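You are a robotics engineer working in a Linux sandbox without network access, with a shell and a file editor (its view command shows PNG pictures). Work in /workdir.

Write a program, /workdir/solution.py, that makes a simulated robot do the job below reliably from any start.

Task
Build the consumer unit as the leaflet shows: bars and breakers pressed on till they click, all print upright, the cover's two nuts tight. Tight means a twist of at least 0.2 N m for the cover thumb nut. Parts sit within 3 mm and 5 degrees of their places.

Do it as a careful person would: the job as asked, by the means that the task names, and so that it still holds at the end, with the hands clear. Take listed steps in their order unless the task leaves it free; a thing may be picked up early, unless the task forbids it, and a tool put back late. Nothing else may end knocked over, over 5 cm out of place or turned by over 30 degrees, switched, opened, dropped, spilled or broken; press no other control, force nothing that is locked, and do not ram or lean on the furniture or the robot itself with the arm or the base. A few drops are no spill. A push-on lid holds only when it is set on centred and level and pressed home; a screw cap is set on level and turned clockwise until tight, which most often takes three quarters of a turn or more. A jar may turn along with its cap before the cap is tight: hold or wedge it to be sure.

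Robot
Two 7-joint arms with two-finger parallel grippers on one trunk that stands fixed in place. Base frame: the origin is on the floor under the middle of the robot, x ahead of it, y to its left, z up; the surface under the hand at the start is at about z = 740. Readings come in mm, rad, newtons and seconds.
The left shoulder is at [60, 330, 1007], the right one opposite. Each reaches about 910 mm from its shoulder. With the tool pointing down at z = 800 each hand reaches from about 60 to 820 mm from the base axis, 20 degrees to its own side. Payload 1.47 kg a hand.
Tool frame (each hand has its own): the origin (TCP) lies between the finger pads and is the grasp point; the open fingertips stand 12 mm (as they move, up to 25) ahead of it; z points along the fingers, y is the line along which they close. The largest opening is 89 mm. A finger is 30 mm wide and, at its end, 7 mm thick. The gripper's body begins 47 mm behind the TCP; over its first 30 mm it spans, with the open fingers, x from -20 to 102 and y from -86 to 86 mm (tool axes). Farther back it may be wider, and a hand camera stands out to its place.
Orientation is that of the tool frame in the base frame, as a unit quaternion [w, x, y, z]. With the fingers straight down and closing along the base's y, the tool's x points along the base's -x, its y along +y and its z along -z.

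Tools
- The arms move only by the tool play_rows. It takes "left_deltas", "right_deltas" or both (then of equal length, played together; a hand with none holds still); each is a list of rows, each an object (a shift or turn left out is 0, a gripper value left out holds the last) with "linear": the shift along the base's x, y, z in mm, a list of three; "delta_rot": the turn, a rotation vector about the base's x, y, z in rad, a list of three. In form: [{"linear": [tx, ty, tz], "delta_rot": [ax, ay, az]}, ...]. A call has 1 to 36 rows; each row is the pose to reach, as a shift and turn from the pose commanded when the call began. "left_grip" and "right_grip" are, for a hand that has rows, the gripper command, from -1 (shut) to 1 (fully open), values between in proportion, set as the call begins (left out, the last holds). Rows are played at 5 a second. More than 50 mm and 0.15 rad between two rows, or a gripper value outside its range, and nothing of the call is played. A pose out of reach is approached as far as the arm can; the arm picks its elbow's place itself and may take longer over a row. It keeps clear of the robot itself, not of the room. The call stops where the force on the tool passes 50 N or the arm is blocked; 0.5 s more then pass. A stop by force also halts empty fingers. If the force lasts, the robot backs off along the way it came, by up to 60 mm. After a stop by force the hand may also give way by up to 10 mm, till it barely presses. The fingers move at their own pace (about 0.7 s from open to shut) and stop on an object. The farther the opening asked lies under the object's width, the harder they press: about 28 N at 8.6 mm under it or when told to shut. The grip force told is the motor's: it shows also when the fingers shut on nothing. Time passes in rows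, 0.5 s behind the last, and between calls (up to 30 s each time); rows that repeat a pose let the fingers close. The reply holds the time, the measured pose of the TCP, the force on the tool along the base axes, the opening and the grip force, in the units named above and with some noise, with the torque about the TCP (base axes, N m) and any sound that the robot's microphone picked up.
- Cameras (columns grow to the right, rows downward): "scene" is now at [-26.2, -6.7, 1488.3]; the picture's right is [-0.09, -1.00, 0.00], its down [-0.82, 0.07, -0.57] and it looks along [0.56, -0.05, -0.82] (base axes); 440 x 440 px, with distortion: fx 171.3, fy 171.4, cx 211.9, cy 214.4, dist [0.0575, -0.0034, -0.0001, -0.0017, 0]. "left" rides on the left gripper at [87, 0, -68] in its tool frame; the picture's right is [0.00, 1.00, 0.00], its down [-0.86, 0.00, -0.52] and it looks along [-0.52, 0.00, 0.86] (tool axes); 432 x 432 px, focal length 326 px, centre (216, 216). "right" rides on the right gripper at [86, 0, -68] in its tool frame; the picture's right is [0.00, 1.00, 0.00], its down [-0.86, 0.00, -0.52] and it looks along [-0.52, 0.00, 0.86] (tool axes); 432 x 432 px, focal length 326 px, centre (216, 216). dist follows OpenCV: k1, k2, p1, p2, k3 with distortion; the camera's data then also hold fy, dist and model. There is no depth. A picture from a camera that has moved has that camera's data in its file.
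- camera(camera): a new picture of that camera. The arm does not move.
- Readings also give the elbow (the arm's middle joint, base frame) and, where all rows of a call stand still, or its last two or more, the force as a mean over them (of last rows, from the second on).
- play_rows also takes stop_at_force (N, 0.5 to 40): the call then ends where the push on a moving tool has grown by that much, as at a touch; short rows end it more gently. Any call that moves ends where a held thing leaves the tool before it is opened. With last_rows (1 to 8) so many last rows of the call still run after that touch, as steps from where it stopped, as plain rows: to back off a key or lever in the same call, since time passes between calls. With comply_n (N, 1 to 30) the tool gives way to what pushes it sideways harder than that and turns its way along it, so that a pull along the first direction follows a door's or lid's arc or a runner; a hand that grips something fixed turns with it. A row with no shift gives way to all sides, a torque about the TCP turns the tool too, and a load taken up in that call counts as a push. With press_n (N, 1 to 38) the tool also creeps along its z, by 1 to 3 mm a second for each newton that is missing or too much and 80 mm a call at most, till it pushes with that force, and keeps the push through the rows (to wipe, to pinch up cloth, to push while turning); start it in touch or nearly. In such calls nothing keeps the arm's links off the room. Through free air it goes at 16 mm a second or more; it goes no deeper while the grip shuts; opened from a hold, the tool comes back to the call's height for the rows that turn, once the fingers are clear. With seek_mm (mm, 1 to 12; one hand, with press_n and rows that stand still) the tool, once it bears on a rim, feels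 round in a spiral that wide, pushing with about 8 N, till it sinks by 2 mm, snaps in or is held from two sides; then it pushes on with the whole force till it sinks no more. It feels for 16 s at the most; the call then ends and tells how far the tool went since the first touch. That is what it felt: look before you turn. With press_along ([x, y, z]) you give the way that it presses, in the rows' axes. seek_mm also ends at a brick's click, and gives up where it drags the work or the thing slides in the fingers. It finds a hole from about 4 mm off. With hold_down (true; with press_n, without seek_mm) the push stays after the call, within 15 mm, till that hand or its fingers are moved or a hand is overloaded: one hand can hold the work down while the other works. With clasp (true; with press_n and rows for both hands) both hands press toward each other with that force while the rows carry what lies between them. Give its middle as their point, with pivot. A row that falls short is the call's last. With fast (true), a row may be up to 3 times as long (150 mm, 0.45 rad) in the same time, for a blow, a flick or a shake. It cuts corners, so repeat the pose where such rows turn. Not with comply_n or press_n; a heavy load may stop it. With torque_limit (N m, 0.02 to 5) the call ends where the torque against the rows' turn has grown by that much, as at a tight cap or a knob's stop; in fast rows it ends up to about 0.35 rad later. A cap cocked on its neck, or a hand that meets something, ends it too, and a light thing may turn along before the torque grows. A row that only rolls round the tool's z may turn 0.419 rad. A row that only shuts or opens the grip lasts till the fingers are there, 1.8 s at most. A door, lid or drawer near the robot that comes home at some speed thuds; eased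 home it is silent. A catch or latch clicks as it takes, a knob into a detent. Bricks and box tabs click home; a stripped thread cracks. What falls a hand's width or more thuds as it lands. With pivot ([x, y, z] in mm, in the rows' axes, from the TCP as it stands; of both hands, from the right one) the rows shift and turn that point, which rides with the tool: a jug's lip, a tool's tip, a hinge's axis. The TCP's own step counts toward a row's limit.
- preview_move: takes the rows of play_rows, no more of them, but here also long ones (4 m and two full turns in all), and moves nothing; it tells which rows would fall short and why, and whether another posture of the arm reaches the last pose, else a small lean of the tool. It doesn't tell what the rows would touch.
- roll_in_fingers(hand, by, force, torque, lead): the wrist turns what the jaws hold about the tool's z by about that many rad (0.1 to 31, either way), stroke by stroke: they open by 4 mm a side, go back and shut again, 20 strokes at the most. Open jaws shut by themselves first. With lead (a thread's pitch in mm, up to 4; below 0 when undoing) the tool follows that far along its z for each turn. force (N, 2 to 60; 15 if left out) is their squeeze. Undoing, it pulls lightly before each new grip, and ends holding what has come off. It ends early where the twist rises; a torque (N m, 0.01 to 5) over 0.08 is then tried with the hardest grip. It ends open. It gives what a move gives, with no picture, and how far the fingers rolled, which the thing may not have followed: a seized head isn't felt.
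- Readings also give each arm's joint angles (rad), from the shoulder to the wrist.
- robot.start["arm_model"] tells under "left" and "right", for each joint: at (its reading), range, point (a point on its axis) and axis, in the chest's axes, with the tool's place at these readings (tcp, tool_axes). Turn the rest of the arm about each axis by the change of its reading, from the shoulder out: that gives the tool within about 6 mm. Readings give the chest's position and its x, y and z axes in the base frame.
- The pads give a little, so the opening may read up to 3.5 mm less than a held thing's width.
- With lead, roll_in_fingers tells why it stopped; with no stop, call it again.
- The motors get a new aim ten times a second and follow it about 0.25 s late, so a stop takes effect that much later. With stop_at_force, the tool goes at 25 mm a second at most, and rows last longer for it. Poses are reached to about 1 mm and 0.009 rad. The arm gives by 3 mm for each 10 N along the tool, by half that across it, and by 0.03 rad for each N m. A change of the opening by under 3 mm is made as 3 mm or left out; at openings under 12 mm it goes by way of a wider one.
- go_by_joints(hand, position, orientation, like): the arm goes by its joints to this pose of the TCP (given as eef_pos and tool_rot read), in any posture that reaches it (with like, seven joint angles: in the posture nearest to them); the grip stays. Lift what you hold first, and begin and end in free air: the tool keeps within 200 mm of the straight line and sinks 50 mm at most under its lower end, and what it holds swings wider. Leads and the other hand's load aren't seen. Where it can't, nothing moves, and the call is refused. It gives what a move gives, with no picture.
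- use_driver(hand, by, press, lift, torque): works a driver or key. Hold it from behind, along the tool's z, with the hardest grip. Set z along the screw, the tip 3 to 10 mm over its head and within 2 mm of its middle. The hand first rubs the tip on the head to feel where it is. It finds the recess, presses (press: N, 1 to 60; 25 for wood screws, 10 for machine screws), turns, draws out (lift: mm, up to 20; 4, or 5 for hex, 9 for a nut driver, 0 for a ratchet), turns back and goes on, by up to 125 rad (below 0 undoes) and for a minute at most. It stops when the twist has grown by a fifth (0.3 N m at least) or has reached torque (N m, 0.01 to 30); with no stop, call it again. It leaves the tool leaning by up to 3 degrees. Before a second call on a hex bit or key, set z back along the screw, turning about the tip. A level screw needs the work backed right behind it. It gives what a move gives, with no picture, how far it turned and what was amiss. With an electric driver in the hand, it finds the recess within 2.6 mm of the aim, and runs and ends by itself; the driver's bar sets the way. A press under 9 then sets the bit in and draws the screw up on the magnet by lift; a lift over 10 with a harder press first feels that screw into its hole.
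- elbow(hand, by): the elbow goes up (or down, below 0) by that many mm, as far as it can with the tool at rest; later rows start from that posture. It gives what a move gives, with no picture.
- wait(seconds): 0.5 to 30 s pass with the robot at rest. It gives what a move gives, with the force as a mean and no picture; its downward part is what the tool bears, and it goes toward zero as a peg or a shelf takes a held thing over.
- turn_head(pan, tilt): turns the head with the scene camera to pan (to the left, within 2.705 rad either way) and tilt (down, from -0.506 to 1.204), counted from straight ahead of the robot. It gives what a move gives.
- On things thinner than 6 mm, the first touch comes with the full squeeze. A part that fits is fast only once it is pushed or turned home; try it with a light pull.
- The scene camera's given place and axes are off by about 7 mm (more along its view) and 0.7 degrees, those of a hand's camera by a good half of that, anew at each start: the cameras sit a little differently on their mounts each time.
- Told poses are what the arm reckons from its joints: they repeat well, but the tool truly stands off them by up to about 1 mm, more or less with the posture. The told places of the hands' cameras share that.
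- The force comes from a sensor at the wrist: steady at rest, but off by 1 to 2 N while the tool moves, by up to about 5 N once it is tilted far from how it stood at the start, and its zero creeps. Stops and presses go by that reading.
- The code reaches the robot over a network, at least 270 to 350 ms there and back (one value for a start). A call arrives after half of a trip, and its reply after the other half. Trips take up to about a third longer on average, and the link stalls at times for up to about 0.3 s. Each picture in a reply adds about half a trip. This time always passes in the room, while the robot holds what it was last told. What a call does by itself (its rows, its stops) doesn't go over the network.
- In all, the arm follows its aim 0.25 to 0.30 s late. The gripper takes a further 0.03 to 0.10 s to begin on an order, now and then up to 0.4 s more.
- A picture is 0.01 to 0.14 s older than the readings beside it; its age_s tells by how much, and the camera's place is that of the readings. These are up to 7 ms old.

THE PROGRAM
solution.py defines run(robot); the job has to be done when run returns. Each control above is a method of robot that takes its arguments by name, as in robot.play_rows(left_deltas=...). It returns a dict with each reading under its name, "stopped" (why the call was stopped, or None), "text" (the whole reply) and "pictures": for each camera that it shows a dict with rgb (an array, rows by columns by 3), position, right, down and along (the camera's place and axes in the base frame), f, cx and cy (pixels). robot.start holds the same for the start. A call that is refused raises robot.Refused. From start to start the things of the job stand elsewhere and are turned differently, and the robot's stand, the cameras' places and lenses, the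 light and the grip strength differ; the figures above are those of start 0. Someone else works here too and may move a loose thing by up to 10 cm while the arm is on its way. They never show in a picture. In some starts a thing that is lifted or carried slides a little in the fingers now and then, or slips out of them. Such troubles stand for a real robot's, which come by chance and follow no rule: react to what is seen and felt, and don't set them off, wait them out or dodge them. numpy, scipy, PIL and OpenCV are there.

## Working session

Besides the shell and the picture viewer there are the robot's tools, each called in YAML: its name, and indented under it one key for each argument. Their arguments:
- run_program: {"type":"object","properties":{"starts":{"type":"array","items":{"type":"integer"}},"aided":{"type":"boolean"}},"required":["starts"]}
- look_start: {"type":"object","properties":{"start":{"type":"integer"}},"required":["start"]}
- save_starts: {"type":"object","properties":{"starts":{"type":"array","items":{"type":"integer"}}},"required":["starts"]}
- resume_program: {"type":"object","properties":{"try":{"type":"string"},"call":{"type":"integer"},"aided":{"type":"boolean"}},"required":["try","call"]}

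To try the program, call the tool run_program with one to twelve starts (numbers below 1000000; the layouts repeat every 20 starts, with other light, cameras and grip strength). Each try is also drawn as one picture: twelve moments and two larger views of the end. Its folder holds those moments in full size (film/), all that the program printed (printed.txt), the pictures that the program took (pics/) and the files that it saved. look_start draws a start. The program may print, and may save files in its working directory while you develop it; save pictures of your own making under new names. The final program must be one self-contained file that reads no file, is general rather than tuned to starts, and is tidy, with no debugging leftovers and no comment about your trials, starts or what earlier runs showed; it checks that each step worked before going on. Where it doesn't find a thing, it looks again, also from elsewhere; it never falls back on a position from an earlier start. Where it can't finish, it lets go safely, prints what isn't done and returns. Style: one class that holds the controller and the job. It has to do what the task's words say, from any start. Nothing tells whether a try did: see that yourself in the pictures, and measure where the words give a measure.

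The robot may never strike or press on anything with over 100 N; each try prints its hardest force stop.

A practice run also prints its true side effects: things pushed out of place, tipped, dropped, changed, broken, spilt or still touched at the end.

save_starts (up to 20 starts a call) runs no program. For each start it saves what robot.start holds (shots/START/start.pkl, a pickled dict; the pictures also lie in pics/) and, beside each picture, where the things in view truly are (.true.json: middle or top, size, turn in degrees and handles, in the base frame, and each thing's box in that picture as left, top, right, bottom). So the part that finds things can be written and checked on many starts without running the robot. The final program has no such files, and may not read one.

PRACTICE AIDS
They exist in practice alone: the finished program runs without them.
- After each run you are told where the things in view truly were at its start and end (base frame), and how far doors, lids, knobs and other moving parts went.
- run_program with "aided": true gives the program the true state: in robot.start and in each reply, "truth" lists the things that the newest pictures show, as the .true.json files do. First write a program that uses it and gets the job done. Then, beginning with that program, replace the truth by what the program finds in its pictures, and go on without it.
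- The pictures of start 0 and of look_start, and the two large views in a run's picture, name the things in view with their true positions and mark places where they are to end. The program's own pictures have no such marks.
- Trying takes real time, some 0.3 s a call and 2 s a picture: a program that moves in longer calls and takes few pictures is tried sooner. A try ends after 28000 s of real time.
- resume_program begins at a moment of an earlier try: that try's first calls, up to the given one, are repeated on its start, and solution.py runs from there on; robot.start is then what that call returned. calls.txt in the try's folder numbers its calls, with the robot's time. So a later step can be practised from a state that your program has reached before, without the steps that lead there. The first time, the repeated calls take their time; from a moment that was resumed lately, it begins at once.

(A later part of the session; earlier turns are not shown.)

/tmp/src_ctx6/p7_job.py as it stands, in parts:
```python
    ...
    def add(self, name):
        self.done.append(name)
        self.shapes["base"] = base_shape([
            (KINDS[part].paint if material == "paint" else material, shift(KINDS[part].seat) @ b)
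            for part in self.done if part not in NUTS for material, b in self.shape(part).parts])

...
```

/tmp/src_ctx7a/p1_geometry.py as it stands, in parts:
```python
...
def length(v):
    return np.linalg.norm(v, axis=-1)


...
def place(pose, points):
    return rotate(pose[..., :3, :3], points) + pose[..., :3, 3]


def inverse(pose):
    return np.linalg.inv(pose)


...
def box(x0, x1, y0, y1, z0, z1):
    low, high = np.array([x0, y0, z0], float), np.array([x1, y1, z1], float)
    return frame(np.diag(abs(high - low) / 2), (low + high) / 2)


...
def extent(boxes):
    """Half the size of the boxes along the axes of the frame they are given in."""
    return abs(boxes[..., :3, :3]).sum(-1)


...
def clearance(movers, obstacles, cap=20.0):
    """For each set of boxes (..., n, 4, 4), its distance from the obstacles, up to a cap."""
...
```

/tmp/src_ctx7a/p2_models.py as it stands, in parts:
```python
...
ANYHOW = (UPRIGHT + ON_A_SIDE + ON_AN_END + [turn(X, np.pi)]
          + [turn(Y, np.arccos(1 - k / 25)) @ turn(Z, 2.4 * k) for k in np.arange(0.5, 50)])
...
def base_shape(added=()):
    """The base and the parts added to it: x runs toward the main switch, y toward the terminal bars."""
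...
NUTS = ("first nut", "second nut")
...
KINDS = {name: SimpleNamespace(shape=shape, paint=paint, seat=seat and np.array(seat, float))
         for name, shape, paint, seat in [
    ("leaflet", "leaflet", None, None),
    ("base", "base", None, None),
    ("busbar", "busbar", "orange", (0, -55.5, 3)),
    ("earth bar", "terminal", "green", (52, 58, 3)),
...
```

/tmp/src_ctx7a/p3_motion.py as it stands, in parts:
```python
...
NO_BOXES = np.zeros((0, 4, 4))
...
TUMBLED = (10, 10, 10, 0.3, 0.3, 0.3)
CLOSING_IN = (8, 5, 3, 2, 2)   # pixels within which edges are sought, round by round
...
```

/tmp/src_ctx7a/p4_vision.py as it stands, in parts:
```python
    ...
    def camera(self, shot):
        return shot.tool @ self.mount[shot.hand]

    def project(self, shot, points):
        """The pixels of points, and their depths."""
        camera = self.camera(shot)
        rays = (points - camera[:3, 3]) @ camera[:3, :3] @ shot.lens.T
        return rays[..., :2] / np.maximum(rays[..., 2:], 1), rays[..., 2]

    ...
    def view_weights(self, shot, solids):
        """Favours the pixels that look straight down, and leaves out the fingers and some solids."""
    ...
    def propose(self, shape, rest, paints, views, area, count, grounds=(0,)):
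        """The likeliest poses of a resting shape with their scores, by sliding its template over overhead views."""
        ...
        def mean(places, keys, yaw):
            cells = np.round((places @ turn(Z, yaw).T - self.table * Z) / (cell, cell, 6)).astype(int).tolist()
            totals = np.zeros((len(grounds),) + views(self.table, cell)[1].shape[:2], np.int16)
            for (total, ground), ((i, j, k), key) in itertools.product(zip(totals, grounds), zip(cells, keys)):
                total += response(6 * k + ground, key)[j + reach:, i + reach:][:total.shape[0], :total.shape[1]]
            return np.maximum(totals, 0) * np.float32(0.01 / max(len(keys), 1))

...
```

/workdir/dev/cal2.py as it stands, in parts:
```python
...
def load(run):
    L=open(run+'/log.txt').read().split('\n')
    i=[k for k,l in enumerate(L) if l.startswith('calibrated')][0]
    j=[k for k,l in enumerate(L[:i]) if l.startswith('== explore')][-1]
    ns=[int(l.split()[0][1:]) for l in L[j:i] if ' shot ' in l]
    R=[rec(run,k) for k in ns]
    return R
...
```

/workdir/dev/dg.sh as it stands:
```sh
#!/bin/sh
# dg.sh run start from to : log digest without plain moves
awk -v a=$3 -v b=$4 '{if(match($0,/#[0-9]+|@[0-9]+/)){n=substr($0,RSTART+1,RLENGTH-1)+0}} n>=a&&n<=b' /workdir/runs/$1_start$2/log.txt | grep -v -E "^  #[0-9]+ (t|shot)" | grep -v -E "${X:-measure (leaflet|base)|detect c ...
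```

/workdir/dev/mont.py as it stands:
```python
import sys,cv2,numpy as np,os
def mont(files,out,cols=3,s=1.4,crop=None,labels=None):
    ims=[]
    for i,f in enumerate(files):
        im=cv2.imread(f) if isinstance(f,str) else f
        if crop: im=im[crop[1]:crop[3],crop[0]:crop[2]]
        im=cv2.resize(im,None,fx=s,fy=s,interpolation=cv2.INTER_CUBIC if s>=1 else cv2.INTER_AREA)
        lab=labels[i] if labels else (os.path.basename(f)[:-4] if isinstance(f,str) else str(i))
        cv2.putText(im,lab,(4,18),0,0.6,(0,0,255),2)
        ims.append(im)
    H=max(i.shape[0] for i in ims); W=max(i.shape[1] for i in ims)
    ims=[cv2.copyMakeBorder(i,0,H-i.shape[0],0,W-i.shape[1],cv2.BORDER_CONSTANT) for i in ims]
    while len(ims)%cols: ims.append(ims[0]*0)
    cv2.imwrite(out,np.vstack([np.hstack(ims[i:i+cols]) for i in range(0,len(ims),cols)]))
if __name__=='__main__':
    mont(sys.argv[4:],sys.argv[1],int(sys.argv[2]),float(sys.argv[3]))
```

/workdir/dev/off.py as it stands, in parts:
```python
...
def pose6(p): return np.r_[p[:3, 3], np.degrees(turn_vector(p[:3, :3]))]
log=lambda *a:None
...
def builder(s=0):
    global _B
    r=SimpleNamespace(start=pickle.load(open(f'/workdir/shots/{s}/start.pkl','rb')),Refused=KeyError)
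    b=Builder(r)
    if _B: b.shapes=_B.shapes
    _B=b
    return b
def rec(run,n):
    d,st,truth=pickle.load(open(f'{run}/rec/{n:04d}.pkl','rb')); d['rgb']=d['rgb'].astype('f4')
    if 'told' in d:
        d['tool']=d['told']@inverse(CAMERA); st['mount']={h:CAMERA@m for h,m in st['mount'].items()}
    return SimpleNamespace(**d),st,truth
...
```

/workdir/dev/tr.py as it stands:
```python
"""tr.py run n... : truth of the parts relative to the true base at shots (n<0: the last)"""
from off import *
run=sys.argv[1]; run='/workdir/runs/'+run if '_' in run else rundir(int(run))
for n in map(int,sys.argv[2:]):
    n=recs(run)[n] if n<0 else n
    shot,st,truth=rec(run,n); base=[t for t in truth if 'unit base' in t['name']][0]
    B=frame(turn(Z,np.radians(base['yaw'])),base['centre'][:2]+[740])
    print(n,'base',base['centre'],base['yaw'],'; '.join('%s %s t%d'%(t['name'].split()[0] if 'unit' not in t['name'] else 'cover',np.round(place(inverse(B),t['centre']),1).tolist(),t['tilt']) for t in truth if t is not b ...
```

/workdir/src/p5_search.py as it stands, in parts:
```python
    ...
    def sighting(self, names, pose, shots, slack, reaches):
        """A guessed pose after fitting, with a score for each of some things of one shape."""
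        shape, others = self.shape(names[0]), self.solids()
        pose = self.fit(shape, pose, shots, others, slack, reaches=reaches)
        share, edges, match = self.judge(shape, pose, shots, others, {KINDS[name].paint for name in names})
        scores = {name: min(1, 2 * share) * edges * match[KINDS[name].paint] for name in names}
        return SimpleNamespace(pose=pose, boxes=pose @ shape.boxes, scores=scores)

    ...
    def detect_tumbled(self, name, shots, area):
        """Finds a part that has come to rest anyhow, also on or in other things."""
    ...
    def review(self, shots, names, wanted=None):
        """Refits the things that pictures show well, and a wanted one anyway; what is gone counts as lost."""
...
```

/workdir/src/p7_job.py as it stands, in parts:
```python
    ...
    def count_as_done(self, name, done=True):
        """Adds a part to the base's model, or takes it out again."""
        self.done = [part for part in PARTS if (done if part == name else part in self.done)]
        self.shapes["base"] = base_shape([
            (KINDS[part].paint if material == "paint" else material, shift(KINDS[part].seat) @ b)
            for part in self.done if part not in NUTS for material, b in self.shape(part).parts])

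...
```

```bash
cd /workdir && grep -n "CHAOS" runs/028_start130/log.txt; W=150 dev/dg.sh 028 130 980 1130 | head -50
```

```text
234:TROUBLE CHAOS drop neutral bar u 0.95 at [-64.  60. 103.]
760:TROUBLE CHAOS drop fridge breaker u 0.61 at [-111.   14.  155.]
1146:TROUBLE CHAOS drop first nut u 0.70 at [146.  89. 129.]
    gripped off [ 0.45  0.    0.56  0.   -0.25 -0.  ] traced 31
    track first nut edges 0.953
== pass_on @984 right ['first nut']
TROUBLE CHAOS drop first nut u 0.70 at [146.  89. 129.]
TROUBLE advance it slipped out of the fingers
== search @988 []
 -- look_for first nut
    measure first nut 4 score 0.070 share 1.000 moved [-2.    3.51  3.53  1.67 -6.01  1.69]
    measure first nut 4 score 0.072 share 1.000 moved [  1.89  -2.23   6.34  -2.26 -19.16  -1.14]
== pick @999 first nut []
    plan right w 26.400 lean 0.000 tip [  0. -10.   7.] cpu 3.164
    gripped off [-0.19  0.    0.27  0.    0.4   0.  ] traced 29
    track first nut edges 0.932
== pass_on @1011 right ['first nut']
 -- seat right
    track first nut edges 0.806
    track first nut edges 0.816
== fasten @1027 first nut []
    measure first nut 4 score 0.360 share 1.000 moved [ 0.84 -1.09 -0.21  0.52 -2.26 -0.02]
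TROUBLE advance it does not stand in its place
== search @1033 []
 -- look_for first nut
    measure first nut 4 score 0.604 share 0.912 moved [-0.31  1.48 -6.27  8.32  2.2   0.24]
    measure first nut 4 score 0.556 share 0.950 moved [ 0.49  0.82 -6.39  5.35 -4.12  1.17]
== fasten @1046 first nut []
    measure first nut 4 score 0.270 share 1.000 moved [ -0.07   0.36   6.08   1.48 -16.49  -1.37]
TROUBLE advance it does not stand in its place
== search @1050 []
 -- look_for first nut
    measure first nut 4 score 0.170 share 1.000 moved [ 0.26  0.85 -5.14  1.6  -4.91  0.12]
    measure first nut 4 score 0.191 share 1.000 moved [ 0.79  0.49 -5.53 -2.91 -4.86  0.88]
    tumbled first nut cpu 5.466 NOT FOUND
 -- survey
 -- survey
 -- look_for first nut
    measure first nut 4 score 0.000 share 0.000 moved [ 0.  0.  0.  0.  0. -0.]
    measure first nut 4 score 0.000 share 0.000 moved [-0.  0.  0.  0. -0.  0.]
    tumbled first nut cpu 5.893 NOT FOUND
 -- look_for first nut
```

```bash
cd /workdir/dev && ls ../runs/028_start120/rec | awk -F. '$1>470 && $1<600' | tr '\n' ' '; python tr.py 028_start120 479 589 -1; ls ../runs/028_start130/rec | awk -F. '$1>1005 && $1<1075' | tr '\n' ' '; python tr.py 028_start130 1033 1050 -1
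```

```text
0480.pkl 0483.pkl 0487.pkl 0492.pkl 0495.pkl 0498.pkl 0501.pkl 0505.pkl 0508.pkl 0511.pkl 0514.pkl 0518.pkl 0521.pkl 0525.pkl 0530.pkl 0533.pkl 0536.pkl 0539.pkl 0543.pkl 0546.pkl 0549.pkl 0552.pkl 0556.pkl 0560.pkl 0564.pkl 0568.pkl 0571.pkl 0575.pkl 0579.pkl 0582.pkl 0585.pkl 0589.pkl 0594.pkl 0598.pkl 1008.pkl 1011.pkl 1014.pkl 1017.pkl 1033.pkl 1039.pkl 1042.pkl 1046.pkl 1050.pkl 1054.pkl 1057.pkl 1061.pkl 1066.pkl 1069.pkl 1072.pkl 1033 base [453.0, -122.0, 776.0] -83.0 cover [-0.1, -1.0, 64.0] t0; neutral [-51.4, 57.7, 17.0] t0; earth [52.3, 57.0, 17.0] t0; insulated [0.2, -55.4, 17.0] t0; main [64.4, -8.9, 43.0] t0; earth [28.2, -8.5, 43.0] t0; hob [1.0, -8.2, 43.0] t1; oven [-17.1, -8.0, 43.0] t0; socket [-35.2, -7.8, 43.0] t1; fridge [-53.3, -7.6, 43.0] t0; light [-71.4, -7.3, 43.0] t0; cover [100.6, -1.3, 65.0] t180
1050 base [453.0, -122.0, 776.0] -83.0 cover [-0.1, -1.0, 64.0] t0; neutral [-51.4, 57.7, 17.0] t0; earth [52.3, 57.0, 17.0] t0; insulated [0.2, -55.4, 17.0] t0; main [64.4, -8.9, 43.0] t0; earth [28.2, -8.5, 43.0] t0; hob [1.0, -8.2, 43.0] t1; oven [-17.1, -8.0, 43.0] t0; socket [-35.2, -7.8, 43.0] t1; fridge [-53.3, -7.6, 43.0] t0; light [-71.4, -7.3, 43.0] t0; cover [100.6, -1.3, 65.0] t180
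1639 base [453.0, -122.0, 776.0] -83.0 cover [-0.1, -1.0, 64.0] t0; neutral [-51.4, 57.7, 17.0] t0; earth [52.3, 57.0, 17.0] t0; insulated [0.2, -55.4, 17.0] t0; main [64.4, -8.9, 43.0] t0; earth [28.2, -8.5, 43.0] t0; hob [1.0, -8.2, 43.0] t1; oven [-17.1, -8.0, 43.0] t0; socket [-35.2, -7.8, 43.0] t1; fridge [-53.3, -7.6, 43.0] t0; light [-71.4, -7.3, 43.0] t0; cover [100.6, -1.3, 65.0] t180Traceback (most recent call last):
  File "/workdir/dev/tr.py", line 6, in <module>
    shot,st,truth=rec(run,n); base=[t for t in truth if 'unit base' in t['name']][0]
                  ~~~^^^^^^^
  File "/workdir/dev/off.py", line 19, in rec
    d,st,truth=pickle.load(open(f'{run}/rec/{n:04d}.pkl','rb')); d['rgb']=d['rgb'].astype('f4')
                           ~~~~^^^^^^^^^^^^^^^^^^^^^^^^^^^^^^^
FileNotFoundError: [Errno 2] No such file or directory: '/workdir/runs/028_start120/rec/0479.pkl'
```

```bash
cd /workdir/dev && python tr.py 028_start120 480 589 -1; cat > crop.py <<'EOF'
"""crop.py run name size n... : crops around the true place of a thing (name fragment, nearest to the base if several)"""
from off import *
b=builder(); run='/workdir/runs/'+sys.argv[1]; name=sys.argv[2]; R=int(sys.argv[3]); ims=[]
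for n in map(int,sys.argv[4:]):
    shot,st,truth=rec(run,n); b.__dict__.update(st)
    ts=[t for t in truth if name in t['name']]
    ts.sort(key=lambda t: length(np.array(t['centre'])-b.camera(shot)[:3,3]))
    u=b.project(shot,np.array(ts[0]['centre'],float))[0] if ts else np.array([216,216.])
    print(n,[(t['centre'],t['tilt'],t['yaw']) for t in ts])
    s=400/(2*R); M=np.array([[s,0,200-s*u[0]],[0,s,200-s*u[1]]])
    ims.append(cv2.warpAffine(shot.rgb.astype(np.uint8)[:,:,::-1].copy(),M,(400,400),flags=cv2.INTER_CUBIC))
mont(ims,'/tmp/m.png',int(os.environ.get('C',4)),1,labels=sys.argv[4:])
EOF
ls ../runs/028_start130/rec | awk -F. '$1>960 && $1<1010' | tr '\n' ' '; python crop.py 028_start130 nut 50 976 981 992 995 1003 1008 1017 1033
```

```text
480 base [514.0, -100.0, 776.0] -90.0 neutral [-52.0, 58.0, 17.0] t0; earth [52.0, 58.0, 17.0] t0; insulated [0.0, -55.0, 17.0] t0; main [64.0, -8.0, 43.0] t0; earth [28.0, -8.0, 43.0] t0; hob [-24.0, -8.0, 42.0] t0
589 base [514.0, -100.0, 776.0] -90.0 neutral [-52.0, 58.0, 17.0] t0; earth [52.0, 58.0, 17.0] t0; insulated [0.0, -55.0, 17.0] t0; main [64.0, -8.0, 43.0] t0; earth [28.0, -8.0, 43.0] t0; hob [-24.0, -8.0, 42.0] t0
1712 base [514.0, -100.0, 776.0] -90.0 neutral [-52.0, 58.0, 17.0] t0; earth [52.0, 58.0, 17.0] t0; insulated [0.0, -55.0, 17.0] t0; main [64.0, -8.0, 43.0] t0; earth [28.0, -8.0, 43.0] t0; hob [-24.0, -8.0, 42.0] t0
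0971.pkl 0976.pkl 0981.pkl 0984.pkl 0992.pkl 0995.pkl 0999.pkl 1003.pkl 1008.pkl 976 [([714.0, -417.0, 748.0], 0, 55.0), ([579.0, -309.0, 748.0], 0, 6.0)]
981 [([714.0, -417.0, 748.0], 0, 55.0), ([579.0, -309.0, 748.0], 0, 6.0)]
992 [([579.0, -309.0, 748.0], 0, 6.0), ([594.0, -262.0, 748.0], 180, 101.0)]
995 [([579.0, -309.0, 748.0], 0, 6.0), ([594.0, -262.0, 748.0], 180, 101.0)]
1003 [([579.0, -309.0, 748.0], 0, 6.0), ([594.0, -262.0, 748.0], 180, 101.0)]
1008 [([579.0, -309.0, 748.0], 0, 6.0), ([594.0, -262.0, 748.0], 180, 101.0)]
1017 [([463.0, -223.0, 822.0], 179, 111.0), ([579.0, -309.0, 748.0], 0, 6.0)]
1033 [([464.0, -222.0, 805.0], 180, 110.0), ([579.0, -309.0, 748.0], 0, 6.0)]
```

View /tmp/m.png

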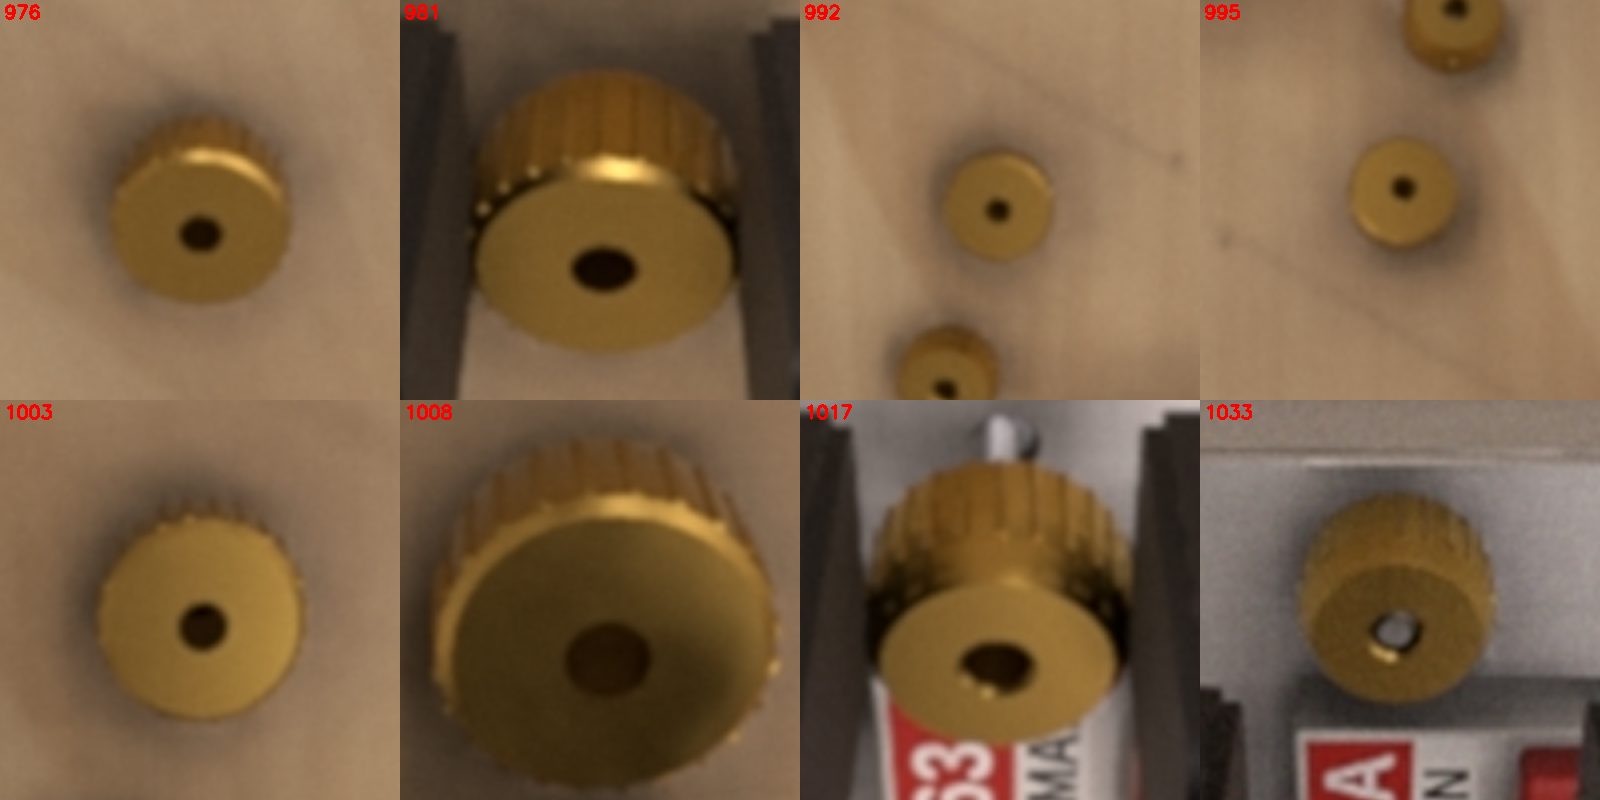

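```bash
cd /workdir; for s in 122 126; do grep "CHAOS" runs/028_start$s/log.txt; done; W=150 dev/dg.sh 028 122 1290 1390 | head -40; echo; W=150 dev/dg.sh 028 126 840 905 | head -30
```

```text
TROUBLE CHAOS drop neutral bar u 0.68 at [-66.  58. 127.]
TROUBLE CHAOS drop socket breaker u 0.83 at [-63.   5. 125.]
TROUBLE CHAOS drop cover u 0.72 at [101.   4. 106.]
TROUBLE CHAOS drop second nut u 0.81 at [-59.  57. 116.]
TROUBLE CHAOS drop earth bar u 0.82 at [27. 64. 98.]
TROUBLE CHAOS drop fridge breaker u 0.95 at [-59.  -7. 125.]
TROUBLE CHAOS drop first nut u 0.93 at [106.  15. 118.]
DONE first nut t 2607.700
== pick @1341 second nut []
    plan right w 26.400 lean 0.000 tip [0. 0. 7.] cpu 2.216
    gripped off [-0.24  0.    0.11  0.   -0.26  0.  ] traced 40
    track second nut edges 0.820 SLID [-0.34 -0.   -0.31  0.    0.91 -0.  ]
== pass_on @1355 right ['second nut']
TROUBLE CHAOS drop second nut u 0.81 at [-59.  57. 116.]
TROUBLE advance it slipped out of the fingers
== search @1358 []
 -- look_for second nut
    measure second nut 4 score 0.047 share 1.000 moved [-4.73 -1.91 -0.13 -5.47  9.02  0.09]
    measure second nut 4 score 0.055 share 1.000 moved [-3.9   2.52 -0.51  3.84  7.03  0.2 ]
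    tumbled second nut cpu 5.093 [524.6  -37.63 809.25 -95.88 -48.09  86.37]
== pick @1369 second nut []
    plan right w 26.400 lean 9.734 tip [0. 0. 7.] cpu 0.698
    measure second nut 1 score 0.654 share 1.000 moved [-1.14 -1.95  0.14 -1.07 -0.31 -2.15]
    gripped off [-0.59  0.    3.86  0.   -1.23  0.  ] traced 30
    track second nut edges 0.938
== pass_on @1382 right ['second nut']
 -- put_down right
TROUBLE advance there is no place to put it down
== pass_on @1382 right ['second nut']
 -- put_down right
TROUBLE advance there is no place to put it down
== pass_on @1382 right ['second nut']
 -- put_down right
TROUBLE advance there is no place to put it down
== pass_on @1382 right ['second nut']
 -- put_down right
TROUBLE advance there is no place to put it down
== pass_on @1382 right ['second nut']
 -- put_down right
TROUBLE advance there is no place to put it down
== pass_on @1382 right ['second nut']
 -- put_down right
TROUBLE advance there is no place to put it down
== pass_on @1382 right ['second nut']
 -- put_down right
TROUBLE advance there is no place to put it down
== pass_on @1382 right ['second nut']

    gripped off [-0.02  0.    0.17  0.   -0.12  0.  ] traced 123
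    track cover edges 0.967
== pass_on @843 right ['cover']
 -- seat right
    track cover edges 0.846
    track cover edges 0.842
== fasten @858 cover []
    measure cover 4 score 0.780 share 0.476 moved [ 0.5   0.01 -0.7  -0.    0.05  0.13]
DONE cover t 1536.900
== pick @860 first nut []
    plan right w 26.400 lean 0.000 tip [0. 0. 7.] cpu 2.655
    gripped off [-0.47 -0.   -0.12 -0.    0.11 -0.  ] traced 30
    track first nut edges 0.894
== pass_on @872 right ['first nut']
TROUBLE CHAOS drop first nut u 0.93 at [106.  15. 118.]
TROUBLE advance it slipped out of the fingers
== search @875 []
 -- look_for first nut
    measure first nut 4 score 0.168 share 1.000 moved [  1.51   0.81   8.5   -1.7  -20.48   0.17]
    measure first nut 4 score 0.142 share 1.000 moved [ 1.95 -0.53 11.51 -6.53 -7.55 -0.35]
    tumbled first nut cpu 5.043 [ 521.51 -130.49  813.34 -160.8    66.49   -1.2 ]
== pick @886 first nut []
    plan right w 26.400 lean 6.042 tip [10.   -0.   10.75] cpu 0.555
    measure first nut 1 score 0.689 share 0.720 moved [-1.99 -0.42  2.8  -4.84  4.35 -1.03]
    gripped off [-0.42 -0.   -0.62  0.   -0.8  -0.  ] traced 33
    track first nut edges 0.730
== pass_on @899 right ['first nut']
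 -- put_down right
TROUBLE advance there is no place to put it down
== pass_on @899 right ['first nut']
```

```bash
cd /workdir/dev && python crop.py 028_start120 hob 90 480 483 487 589
```

```text
480 [([506.0, -76.0, 782.0], 0, -88.0)]
483 [([506.0, -76.0, 782.0], 0, -88.0)]
487 [([506.0, -76.0, 782.0], 0, -88.0)]
589 [([506.0, -76.0, 782.0], 0, -88.0)]
```

View /tmp/m.png

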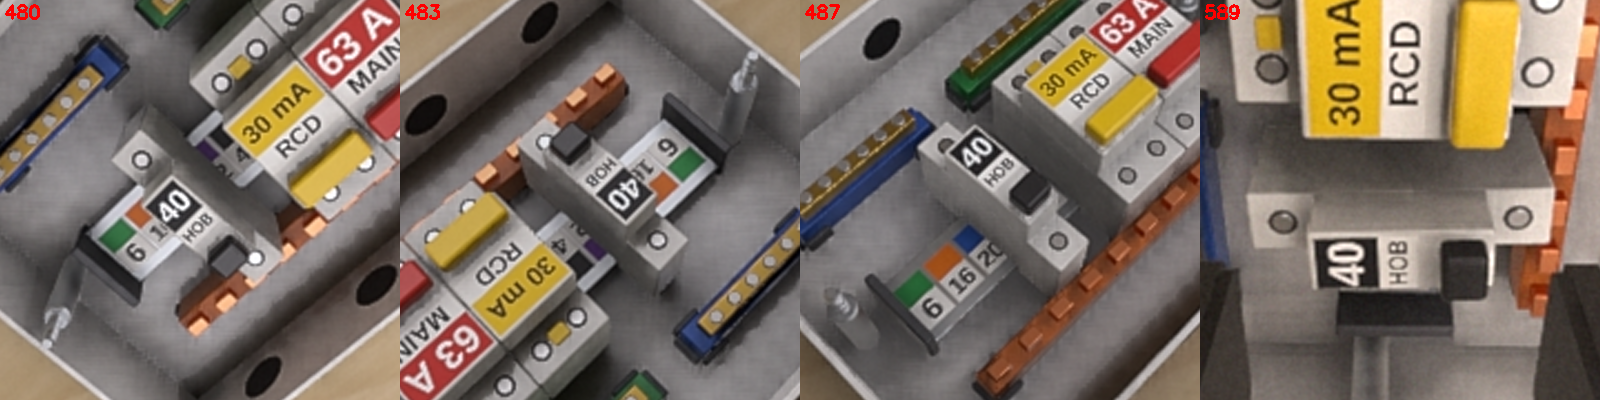

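```bash
cd /workdir/dev && python tr.py 028_start122 1369 1382 | sed 's/neutral.*light/../'; python tr.py 028_start126 886 899 | sed 's/neutral.*light/../'; cd ..; for s in 124 128 125; do grep "CHAOS" runs/028_start$s/log.txt; done; W=150 dev/dg.sh 028 124 895 1000 | head -24; echo; W=150 dev/dg.sh 028 128 270 330 | head -24
```

```text
1369 base [443.0, -101.0, 776.0] -91.0 cover [0.0, 0.0, 64.0] t0; .. [-71.9, -8.3, 43.0] t0; cover [101.0, -0.2, 65.0] t0; cover [-65.3, 71.9, 70.0] t90
1382 base [443.0, -101.0, 776.0] -91.0 cover [0.0, 0.0, 64.0] t0; .. [-71.9, -8.3, 43.0] t0; cover [101.0, -0.2, 65.0] t0
886 base [500.0, -24.0, 776.0] -87.0 cover [1.0, -0.1, 64.0] t0; .. [-71.5, -7.3, 42.0] t0; cover [107.0, 16.4, 65.0] t0
899 base [500.0, -24.0, 776.0] -87.0 cover [1.0, -0.1, 64.0] t0; .. [-71.5, -7.3, 42.0] t0
TROUBLE CHAOS drop earth bar u 0.57 at [-58.  26. 147.]
TROUBLE CHAOS drop hob breaker u 0.63 at [-35.  64. 156.]
TROUBLE CHAOS drop cover u 0.93 at [ 35.   3. 108.]
TROUBLE CHAOS drop neutral bar u 0.71 at [-37.  81.  92.]
TROUBLE CHAOS drop earth bar u 0.85 at [  3.  51. 107.]
TROUBLE CHAOS drop earth leakage module u 0.85 at [ 18. -15. 128.]
TROUBLE CHAOS drop first nut u 0.84 at [117.  24. 116.]
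    track cover edges 0.884
== pass_on @897 left ['cover']
TROUBLE CHAOS drop cover u 0.93 at [ 35.   3. 108.]
TROUBLE advance it slipped out of the fingers
== search @900 []
 -- look_for cover
    measure cover 4 score 0.165 share 0.749 moved [ 0.42 -0.28  3.   -1.17 -4.04  0.9 ]
    tumbled cover cpu 1.551 NOT FOUND
 -- survey
 -- survey
 -- look_for cover
    measure cover 4 score 0.182 share 0.764 moved [-0.49  0.42 -2.14 -0.24 -2.49 -0.1 ]
    tumbled cover cpu 1.712 NOT FOUND
    tumbled cover cpu 4.135 NOT FOUND
TROUBLE advance the cover is not found
== search @977 []
 -- survey

 -- look_for neutral bar
    measure neutral bar 4 score 0.383 share 1.000 moved [ 0.65 -0.1   1.98 -0.55 -1.57  0.07]
    measure neutral bar 4 score 0.383 share 1.000 moved [-0.65  0.1   1.98  0.55  1.57  0.07]
    measure first nut 1 score 0.779 share 0.868 moved [ 1.81 -1.76 -0.    0.    0.   10.9 ]
    tumbled neutral bar cpu 6.555 [583.12  40.01 743.28  -0.71  -2.26 158.62]
== pick @299 neutral bar []
    plan NONE
 -- drag neutral bar
TROUBLE advance no hand can get at it
== pick @299 neutral bar []
    plan NONE
 -- drag neutral bar
TROUBLE advance no hand can get at it
== look_over @299 []
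 -- survey
    measure neutral bar 1 score 0.630 share 0.877 moved [-0.07 -0.43 -1.97 -0.52  0.59 -0.31]
== pick @325 neutral bar []
    plan NONE
 -- drag neutral bar
TROUBLE advance no hand can get at it
== pick @325 neutral bar []
    plan NONE
 -- drag neutral bar
TROUBLE advance no hand can get at it
```

```bash
cd /workdir/dev && cat > tumb.py <<'EOF'
"""tumb.py run name fragment n... : detect_tumbled offline, with the guesses near the truth"""
from off import *
b=builder(); run='/workdir/runs/'+sys.argv[1]; name=sys.argv[2]; frag=sys.argv[3]; ns=list(map(int,sys.argv[4:]))
shots=[rec(run,n)[0] for n in ns]; _,st,truth=rec(run,ns[-1]); b.__dict__.update(st); done=list(b.done); b.done=[]; b.shapes['base']=base_shape()
b.done=done[:-1]
if done: b.count_as_done(done[-1])
t=[t for n in ns for t in rec(run,n)[2] if frag in t['name']][0]; C=np.array(t['centre'],float); print(t['name'],C,t['tilt'],t['yaw'])
target=b.lost[name] if b.lost.get(name) is not None else b.poses['base'][:3,3]
shape=b.shape(name); area=np.array((target[:2]-190,target[:2]+190)); ground=box(0,1500,-1200,1200,0,b.table)
weights,solids=[b.view_weights(s,NO_BOXES) for s in shots],np.vstack([b.solids(),[ground]])
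views=functools.cache(functools.partial(b.overhead,shots,weights,area))
g=[g for rest in ANYHOW if shape.radius<100 or rest[2,2]>0.85 for g in b.propose(shape,rest,[KINDS[name].paint],views,area,3,(0,12,24,42,60))]
g=sorted(g,key=lambda g:-g[0]); k=0
for sc,p in g:
    c=clearance(p@shape.boxes,solids); ok=-8<c<8; k+=ok
    if length(place(p,shape.centre)-C)<25 and k<150:
        s=b.sighting([name],p,shots,TUMBLED,(8,)+CLOSING_IN)
        print('rank',k,ok,'%.2f clr %.1f'%(sc,c),pose6(p),'->',pose6(s.pose),'%.2f clr %.1f'%(s.scores[name],clearance(s.boxes,solids)))
print(len(g),k)
EOF
python tumb.py 028_start120 "hob breaker" hob 480 483 487 | head -20; ls ../runs/028_start124/rec | awk -F. '$1>899 && $1<915' | tr '\n' ' '
```

```text
hob breaker module [506. -76. 782.] 0 -88.0
840 324
0905.pkl 0908.pkl 0912.pkl 
```

```bash
cd /workdir/dev && cat >> tumb.py <<'EOF'
if os.environ.get('V'):
    for sc,p in b.propose(shape,np.eye(3),[KINDS[name].paint],views,area,6,(0,6,12)): print('%.2f'%sc,pose6(inverse(b.poses['base'])@p))
    print([ (round(float(sc),2),np.round(place(inverse(b.poses['base'])@p,shape.centre)).tolist()) for sc,p in g[:12]])
    ims=[]
    for h in map(int,os.environ['V'].split()):
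        c,e=views(b.table+h,3.0 if shape.radius<100 else 6.0); ims+= [cv2.resize((np.clip(c,0,1)*255).astype(np.uint8)[:,:,::-1],(500,500)), cv2.resize((np.clip(length(e),0,1)*255).astype(np.uint8)[...,None].repeat(3,2),(500,500))]
    mont(ims,'/tmp/m.png',4,1)
EOF
V="54 72" python tumb.py 028_start120 "hob breaker" hob 480 483 487 | head -30
```

```text
hob breaker module [506. -76. 782.] 0 -88.0
840 324
0.32 [ 52.3   42.8    0.14   0.     0.   -90.06]
0.25 [ -7.82 -77.14   0.14   0.     0.   -90.06]
0.25 [ 55.18 -77.2    0.14   0.     0.   -90.06]
0.22 [ 18.82 -77.16   0.14   0.    -0.    89.94]
0.21 [ 37.18 -77.18   0.14   0.     0.   -90.06]
0.21 [45.92 24.81  0.14  0.   -0.   89.94]
0.28 [ 52.3   42.8    6.14   0.     0.   -90.06]
0.24 [ -4.82 -77.14   6.14   0.     0.   -90.06]
0.23 [ 55.18 -77.2    6.14   0.     0.   -90.06]
0.20 [ 18.82 -77.16   6.14   0.    -0.    89.94]
0.20 [12.92 27.84  6.14  0.   -0.   89.94]
0.20 [ 46.28  24.81   6.14   0.     0.   -90.06]
0.28 [45.94 45.81 12.14  0.   -0.   89.94]
0.21 [ 58.28  24.8   12.14   0.     0.   -90.06]
0.21 [ -4.82 -77.14  12.14   0.     0.   -90.06]
0.19 [-25.82 -77.12  12.14   0.     0.   -90.06]
0.19 [15.92 27.84 12.14  0.   -0.   89.94]
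0.18 [ 55.18 -74.17  12.14   0.     0.   -82.23]
[(0.7, [70.0, 67.0, 56.0]), (0.68, [55.0, -14.0, 56.0]), (0.68, [52.0, 1.0, 104.0]), (0.68, [52.0, -11.0, 68.0]), (0.65, [70.0, 67.0, 68.0]), (0.64, [34.0, -20.0, 86.0]), (0.63, [64.0, 61.0, 86.0]), (0.63, [46.0, 67.0, 68.0]), (0.63, [52.0, -5.0, 86.0]), (0.62, [64.0, 64.0, 44.0]), (0.62, [34.0, -56.0, 44.0]), (0.62, [46.0, 61.0, 44.0])]
```

View /tmp/m.png

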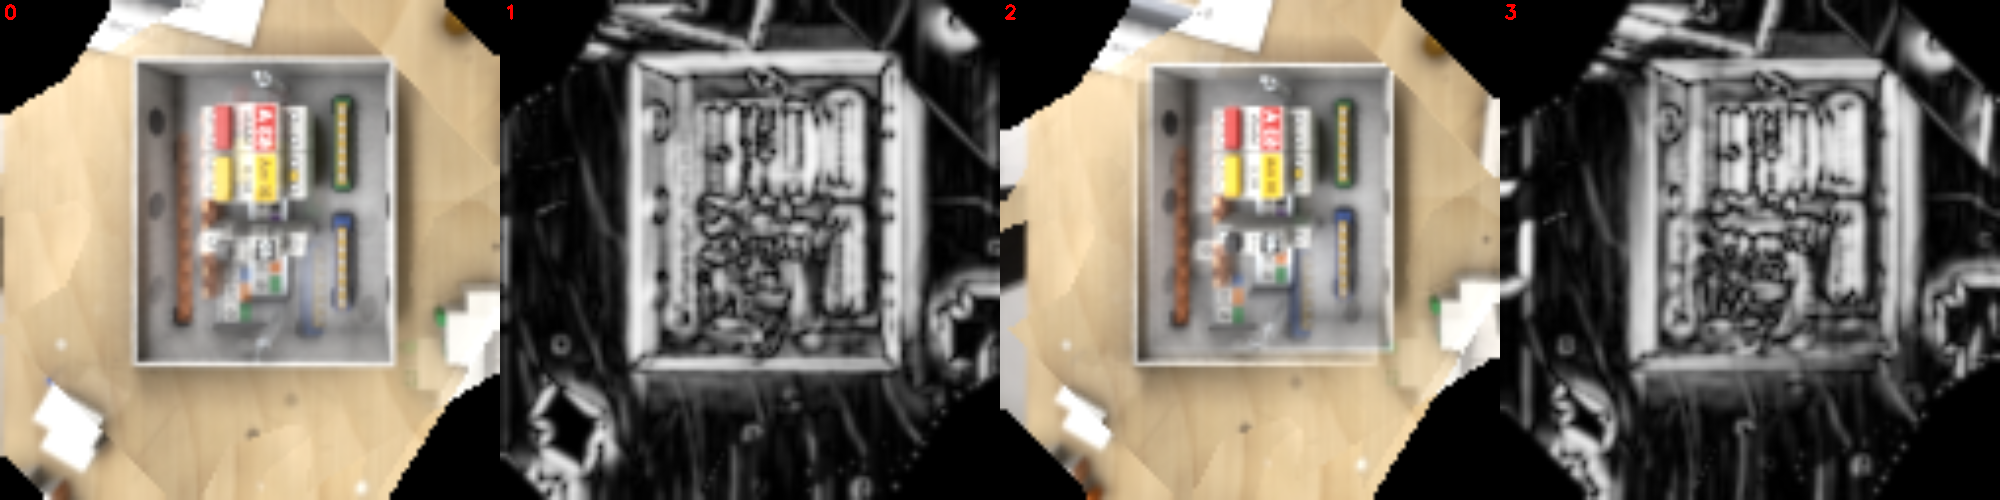

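```bash
cd /workdir && grep -c "tumbled" runs/*/log.txt | grep -v ":0" | tr '\n' ' '; du -sh runs; df -h /workdir | tail -1; grep -h -E "slipped|CHAOS" runs/02[1-7]*/log.txt | sort | uniq -c
```

```text
runs/021_start60/log.txt:1 runs/021_start61/log.txt:7 runs/021_start63/log.txt:1 runs/021_start64/log.txt:1 runs/021_start70/log.txt:1 runs/021_start71/log.txt:3 runs/021_start72/log.txt:3 runs/021_start77/log.txt:11 runs/021_start79/log.txt:1 runs/024_start71/log.txt:1 runs/024_start73/log.txt:2 runs/025_start98/log.txt:1 runs/025_start99/log.txt:1 runs/028_start120/log.txt:37 runs/028_start121/log.txt:2 runs/028_start122/log.txt:11 runs/028_start124/log.txt:10 runs/028_start125/log.txt:3 runs/028_start126/log.txt:3 runs/028_start128/log.txt:2 runs/028_start130/log.txt:15 11G	runs
/dev/vda        252G   13G   69G  16% /
     11 TROUBLE advance it slipped out of the fingers
```

```bash
cd /workdir/dev && cat > tcases.py <<'EOF'
"""collects the looks at dropped parts: (run, name, shots, state, truth centre, tilt)"""
from off import *
import re
FR={'busbar':'busbar','earth bar':'earth bar','neutral bar':'neutral','main switch':'main','earth leakage module':'leakage','cover':'unit cover','first nut':'nut','second nut':'nut'}
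cases=[]
for run in sorted(glob.glob('/workdir/runs/02[1-9]*')+glob.glob('/workdir/runs/0[3-9]*')):
    if not os.path.exists(run+'/log.txt'): continue
    L=open(run+'/log.txt').read().split('\n'); cur=None; seen=set()
    for l in L:
        if l.startswith(' -- look_for'): cur=[l[13:].strip(),[]]
        elif l.startswith((' --','==')): cur=None
        elif cur and (m:=re.match(r'  #(\d+) shot',l)): cur[1].append(int(m[1]))
        elif cur and l.startswith('    tumbled') and cur[1]:
            name=cur[0]; fr=FR.get(name,name.split()[0])
            R=[rec(run,n) for n in cur[1]]; st=R[-1][1]
            ts=[t for r in R for t in r[2] if fr in t['name'] and ('nut' in t['name'])==(name in NUTS)]
            b=builder(); b.__dict__.update(st)
            cams=[b.camera(r[0]) for r in R]; tg=np.mean([c[:3,3]+c[:3,2]*(b.table-c[2,3])/c[2,2] for c in cams],0)
            ts=[t for t in ts if length(np.array(t['centre'][:2])-tg[:2])<170 and t['centre'][2]>700]
            if name=='second nut' and 'base' in b.poses: ts=[t for t in ts if length(np.array(t['centre'][:2])-place(b.poses['base'],KINDS['first nut'].seat)[:2])>5]
            t=min(ts,key=lambda t:length(np.array(t['centre'][:2])-tg[:2]),default=None)
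            key=(name,tuple(np.round(np.array(t['centre'])/6)) if t else None)
            if sum(k==key for k,_ in seen)<2:
                seen.add((key,cur[1][0])); cases.append((os.path.basename(run),name,cur[1],tg,t,'NOT' not in l))
                print(len(cases)-1,cases[-1][:3],t and (np.round(place(inverse(b.poses['base']),t['centre'])).tolist(),t['tilt']),cases[-1][-1])
pickle.dump(cases,open('tcases.pkl','wb'))
EOF
python tcases.py; python - <<'EOF'
import json,glob
f=glob.glob('/workdir/shots/0/pics/*scene.true.json')+glob.glob('/workdir/shots/0/*.true.json')
print([t['name'] for t in (lambda d: d if isinstance(d,list) else d.get('things',d))(json.load(open(f[0])))])
EOF
```

```text
0 ('021_start60', 'earth leakage module', [435, 438, 442]) ([15.0, -8.0, 47.0], 21) True
1 ('021_start61', 'main switch', [266, 269, 273]) ([53.0, -8.0, 46.0], 17) True
2 ('021_start61', 'main switch', [312, 315, 319]) ([51.0, -8.0, 48.0], 21) True
3 ('021_start61', 'main switch', [650, 653, 657]) ([59.0, -8.0, 42.0], 0) True
4 ('021_start63', 'earth leakage module', [387, 390, 393]) ([15.0, -8.0, 48.0], 20) True
5 ('021_start64', 'earth leakage module', [479, 482, 485]) ([10.0, -8.0, 43.0], 0) True
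6 ('021_start70', 'earth leakage module', [356, 359, 362]) ([16.0, -8.0, 47.0], 21) True
7 ('021_start71', 'main switch', [287, 290, 294]) ([54.0, -8.0, 46.0], 17) True
8 ('021_start71', 'earth leakage module', [393, 396, 400]) ([16.0, -8.0, 47.0], 20) True
9 ('021_start71', 'earth leakage module', [437, 440, 444]) ([15.0, -7.0, 47.0], 21) True
10 ('021_start72', 'earth leakage module', [375, 378, 382]) ([16.0, -7.0, 48.0], 20) True
11 ('021_start72', 'earth leakage module', [418, 421, 425]) ([-22.0, -7.0, 31.0], 90) True
12 ('021_start72', 'earth leakage module', [482, 485, 489]) ([16.0, -8.0, 48.0], 20) True
13 ('021_start77', 'earth leakage module', [425, 428, 432]) ([16.0, -8.0, 47.0], 20) True
14 ('021_start77', 'light breaker', [973, 976, 979]) None True
15 ('021_start77', 'light breaker', [1035, 1038, 1041]) None True
16 ('021_start79', 'earth leakage module', [532, 535, 539]) ([9.0, -9.0, 42.0], 0) True
17 ('024_start71', 'main switch', [299, 302, 306]) ([57.0, -11.0, 45.0], 9) True
18 ('024_start73', 'main switch', [182, 185, 189]) ([57.0, -7.0, 43.0], 0) True
19 ('024_start73', 'earth leakage module', [455, 459, 463]) ([15.0, -8.0, 48.0], 20) True
20 ('025_start98', 'earth leakage module', [366, 369, 373]) ([16.0, 19.0, 46.0], 140) True
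21 ('025_start99', 'second nut', [1010, 1013, 1017]) None True
22 ('028_start120', 'earth bar', [162, 165, 169]) None True
23 ('028_start120', 'hob breaker', [480, 483, 487]) ([-23.0, -8.0, 42.0], 0) False
24 ('028_start120', 'hob breaker', [518, 521, 525]) None False
25 ('028_start120', 'hob breaker', [556, 560, 564]) None False
26 ('028_start120', 'hob breaker', [568, 571, 575]) ([-24.0, -7.0, 42.0], 0) False
27 ('028_start121', 'neutral bar', [260, 264, 268]) ([-56.0, 178.0, 15.0], 0) False
28 ('028_start121', 'neutral bar', [324, 327, 331]) None True
29 ('028_start122', 'neutral bar', [228, 232, 236]) ([-69.0, 67.0, 17.0], 96) True
30 ('028_start122', 'neutral bar', [260, 263, 267]) ([-67.0, 70.0, 15.0], 95) True
31 ('028_start122', 'neutral bar', [281, 284, 287]) ([-69.0, 69.0, 16.0], 95) True
32 ('028_start122', 'socket breaker', [715, 718, 721]) ([-78.0, 6.0, 45.0], 27) True
33 ('028_start122', 'fridge breaker', [803, 806, 810]) None True
34 ('028_start122', 'fridge breaker', [820, 823, 827]) None False
35 ('028_start122', 'cover', [1086, 1089, 1093]) ([158.0, -1.0, 55.0], 23) False
36 ('028_start122', 'first nut', [1149, 1152, 1156]) ([201.0, 102.0, 8.0], 0) True
37 ('028_start122', 'cover', [1160, 1163, 1167]) ([157.0, -2.0, 55.0], 23) False
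38 ('028_start122', 'second nut', [1362, 1365, 1369]) ([-65.0, 72.0, 70.0], 90) True
39 ('028_start124', 'earth bar', [162, 165, 169]) None True
40 ('028_start124', 'earth leakage module', [429, 432, 435]) ([19.0, -7.0, 47.0], 15) True
41 ('028_start124', 'hob breaker', [523, 526, 530]) ([-55.0, -41.0, 36.0], 104) True
42 ('028_start124', 'cover', [905, 908, 912]) ([36.0, 6.0, 84.0], 11) False
43 ('028_start124', 'cover', [969, 973, 977]) ([35.0, 6.0, 83.0], 11) False
44 ('028_start125', 'earth bar', [146, 149, 153]) None True
45 ('028_start125', 'earth leakage module', [388, 391, 395]) ([1.0, 9.0, 45.0], 9) True
46 ('028_start125', 'first nut', [868, 871, 875]) ([116.0, 24.0, 66.0], 0) True
47 ('028_start126', 'earth bar', [159, 162, 166]) None True
48 ('028_start126', 'fridge breaker', [671, 674, 677]) ([-63.0, -7.0, 43.0], 0) True
49 ('028_start126', 'first nut', [879, 882, 886]) ([107.0, 16.0, 66.0], 0) True
50 ('028_start128', 'neutral bar', [228, 231, 235]) ([-33.0, 84.0, 18.0], 0) False
51 ('028_start128', 'neutral bar', [291, 295, 299]) ([-33.0, 85.0, 18.0], 0) True
52 ('028_start130', 'neutral bar', [218, 221, 225]) ([-69.0, 59.0, 22.0], 8) True
53 ('028_start130', 'fridge breaker', [651, 654, 658]) None False
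54 ('028_start130', 'light breaker', [791, 794, 798]) ([-228.0, -134.0, 34.0], 137) False
55 ('028_start130', 'light breaker', [828, 831, 834]) ([-228.0, -134.0, 34.0], 137) True
56 ('028_start130', 'first nut', [1054, 1057, 1061]) ([101.0, 1.0, 65.0], 180) False
57 ('028_start130', 'first nut', [1118, 1121, 1125]) None False
58 ('028_start130', 'first nut', [1174, 1177, 1180]) ([101.0, 0.0, 65.0], 180) False
59 ('028_start130', 'first nut', [1210, 1213, 1217]) None False
60 ('028_start130', 'first nut', [1552, 1555, 1559]) ([200.0, 105.0, 8.0], 0) True
['consumer unit base', 'consumer unit cover', 'neutral terminal bar', 'earth terminal bar', 'insulated busbar', 'main switch module', 'earth leakage module', 'hob breaker module', 'oven breaker module', 'socket breaker module', 'fridge breaker module', 'light breaker module', 'cover thumb nut', 'cover thumb nut']
```

```bash
cd /workdir/dev && sed -i "s/'earth bar':'earth bar'/'earth bar':'earth terminal'/" tcases.py && python tcases.py | grep -E "earth bar|None" ; cat > teval.py <<'EOF'
"""teval.py [indices]: detect_tumbled on the recorded cases"""
from off import *
if os.environ.get('P'): exec(open(os.environ['P']).read())
cases=pickle.load(open('tcases.pkl','rb')); idx=list(map(int,sys.argv[1:])) or range(len(cases))
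if os.environ.get('HALF'): idx=list(idx)[int(os.environ['HALF'])-1::2]
b=builder(); good=bad=0; T=0
def load(i):
    run,name,ns,tg,t,was=cases[i]; run='/workdir/runs/'+run
    shots=[rec(run,n)[0] for n in ns]; st=rec(run,ns[-1])[1]; b.__dict__.update(st); done=list(b.done); b.shapes['base']=base_shape()
    if not isinstance(b.placed,dict): b.placed={}
    b.done=done[:-1]
    if done: b.count_as_done(done[-1])
    b.poses.pop(name,None); b.placed.pop(name,None); b.lost[name]=tg
    b.review(shots,list(b.poses))
    return name,shots,tg,t
for i in idx:
    name,shots,tg,t=load(i); t0=time.process_time()
    if 'base' not in b.poses: continue
    b.detect_tumbled(name,shots,(tg[:2]-190,tg[:2]+190)); T+=time.process_time()-t0
    p=b.poses.get(name); sh=b.shape(name)
    if p is not None:
        lo=(sh.boxes[:,:3,3]-extent(sh.boxes)).min(0); hi=(sh.boxes[:,:3,3]+extent(sh.boxes)).max(0)
        c=place(p,(lo+hi)/2); tilt=np.degrees(np.arccos(p[2,2])); b.poses.pop(name); sc=b.sighting([name],p,shots,TUMBLED,()).scores[name]
    if t and p is not None:
        dt=abs(tilt-t['tilt']); dt=min(dt,abs(180-tilt-t['tilt'])) if name in NUTS else dt
        ok=length(c-t['centre'])<6 and dt<9; msg='err %.1f tilt %.0f/%.0f score %.2f'%(length(c-t['centre']),tilt,t['tilt'],sc)
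    else: ok=t is None and p is None; msg='truth %s found %s'%(t and t['tilt'],None if p is None else (c.round(),round(sc,2)))
    good+=ok; bad+=not ok
    if not ok or os.environ.get('ALL'): print(i,'ok ' if ok else 'BAD',name,msg,flush=True)
print('good',good,'bad',bad,'cpu each %.1f'%(T/(good+bad)))
EOF
(HALF=1 timeout 560 python teval.py > /tmp/e1.txt 2>&1 & HALF=2 timeout 560 python teval.py > /tmp/e2.txt 2>&1; wait); cat /tmp/e1.txt /tmp/e2.txt
```

```text
14 ('021_start77', 'light breaker', [973, 976, 979]) None True
15 ('021_start77', 'light breaker', [1035, 1038, 1041]) None True
21 ('025_start99', 'second nut', [1010, 1013, 1017]) None True
22 ('028_start120', 'earth bar', [162, 165, 169]) ([-39.0, 29.0, 10.0], 90) True
24 ('028_start120', 'hob breaker', [518, 521, 525]) None False
25 ('028_start120', 'hob breaker', [556, 560, 564]) None False
28 ('028_start121', 'neutral bar', [324, 327, 331]) None True
33 ('028_start122', 'fridge breaker', [803, 806, 810]) None True
34 ('028_start122', 'fridge breaker', [820, 823, 827]) None False
39 ('028_start124', 'earth bar', [162, 165, 169]) ([-72.0, 42.0, 14.0], 74) True
44 ('028_start125', 'earth bar', [146, 149, 153]) ([-7.0, 81.0, 14.0], 118) True
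47 ('028_start126', 'earth bar', [159, 162, 166]) ([33.0, 29.0, 11.0], 90) True
53 ('028_start130', 'fridge breaker', [651, 654, 658]) None False
57 ('028_start130', 'first nut', [1118, 1121, 1125]) None False
59 ('028_start130', 'first nut', [1210, 1213, 1217]) None False
26 BAD hob breaker truth 0 found None
28 BAD neutral bar truth None found (array([450.,  59., 752.]), np.float64(0.71))
32 BAD socket breaker truth 27 found None
36 BAD first nut err 8.9 tilt 91/0 score 0.71
42 BAD cover truth 11 found None
50 BAD neutral bar truth 0 found None
54 BAD light breaker truth 137 found None
56 BAD first nut err 145.6 tilt 155/180 score 0.45
58 BAD first nut truth 180 found None
60 BAD first nut err 205.2 tilt 94/0 score 0.45
good 21 bad 10 cpu each 9.2
21 BAD second nut truth None found (array([769., 662., 751.]), np.float64(0.55))
23 BAD hob breaker truth 0 found None
35 BAD cover truth 23 found None
37 BAD cover truth 23 found None
43 BAD cover truth 11 found None
47 BAD earth bar err 2.4 tilt 100/90 score 0.73
good 24 bad 6 cpu each 8.8
```

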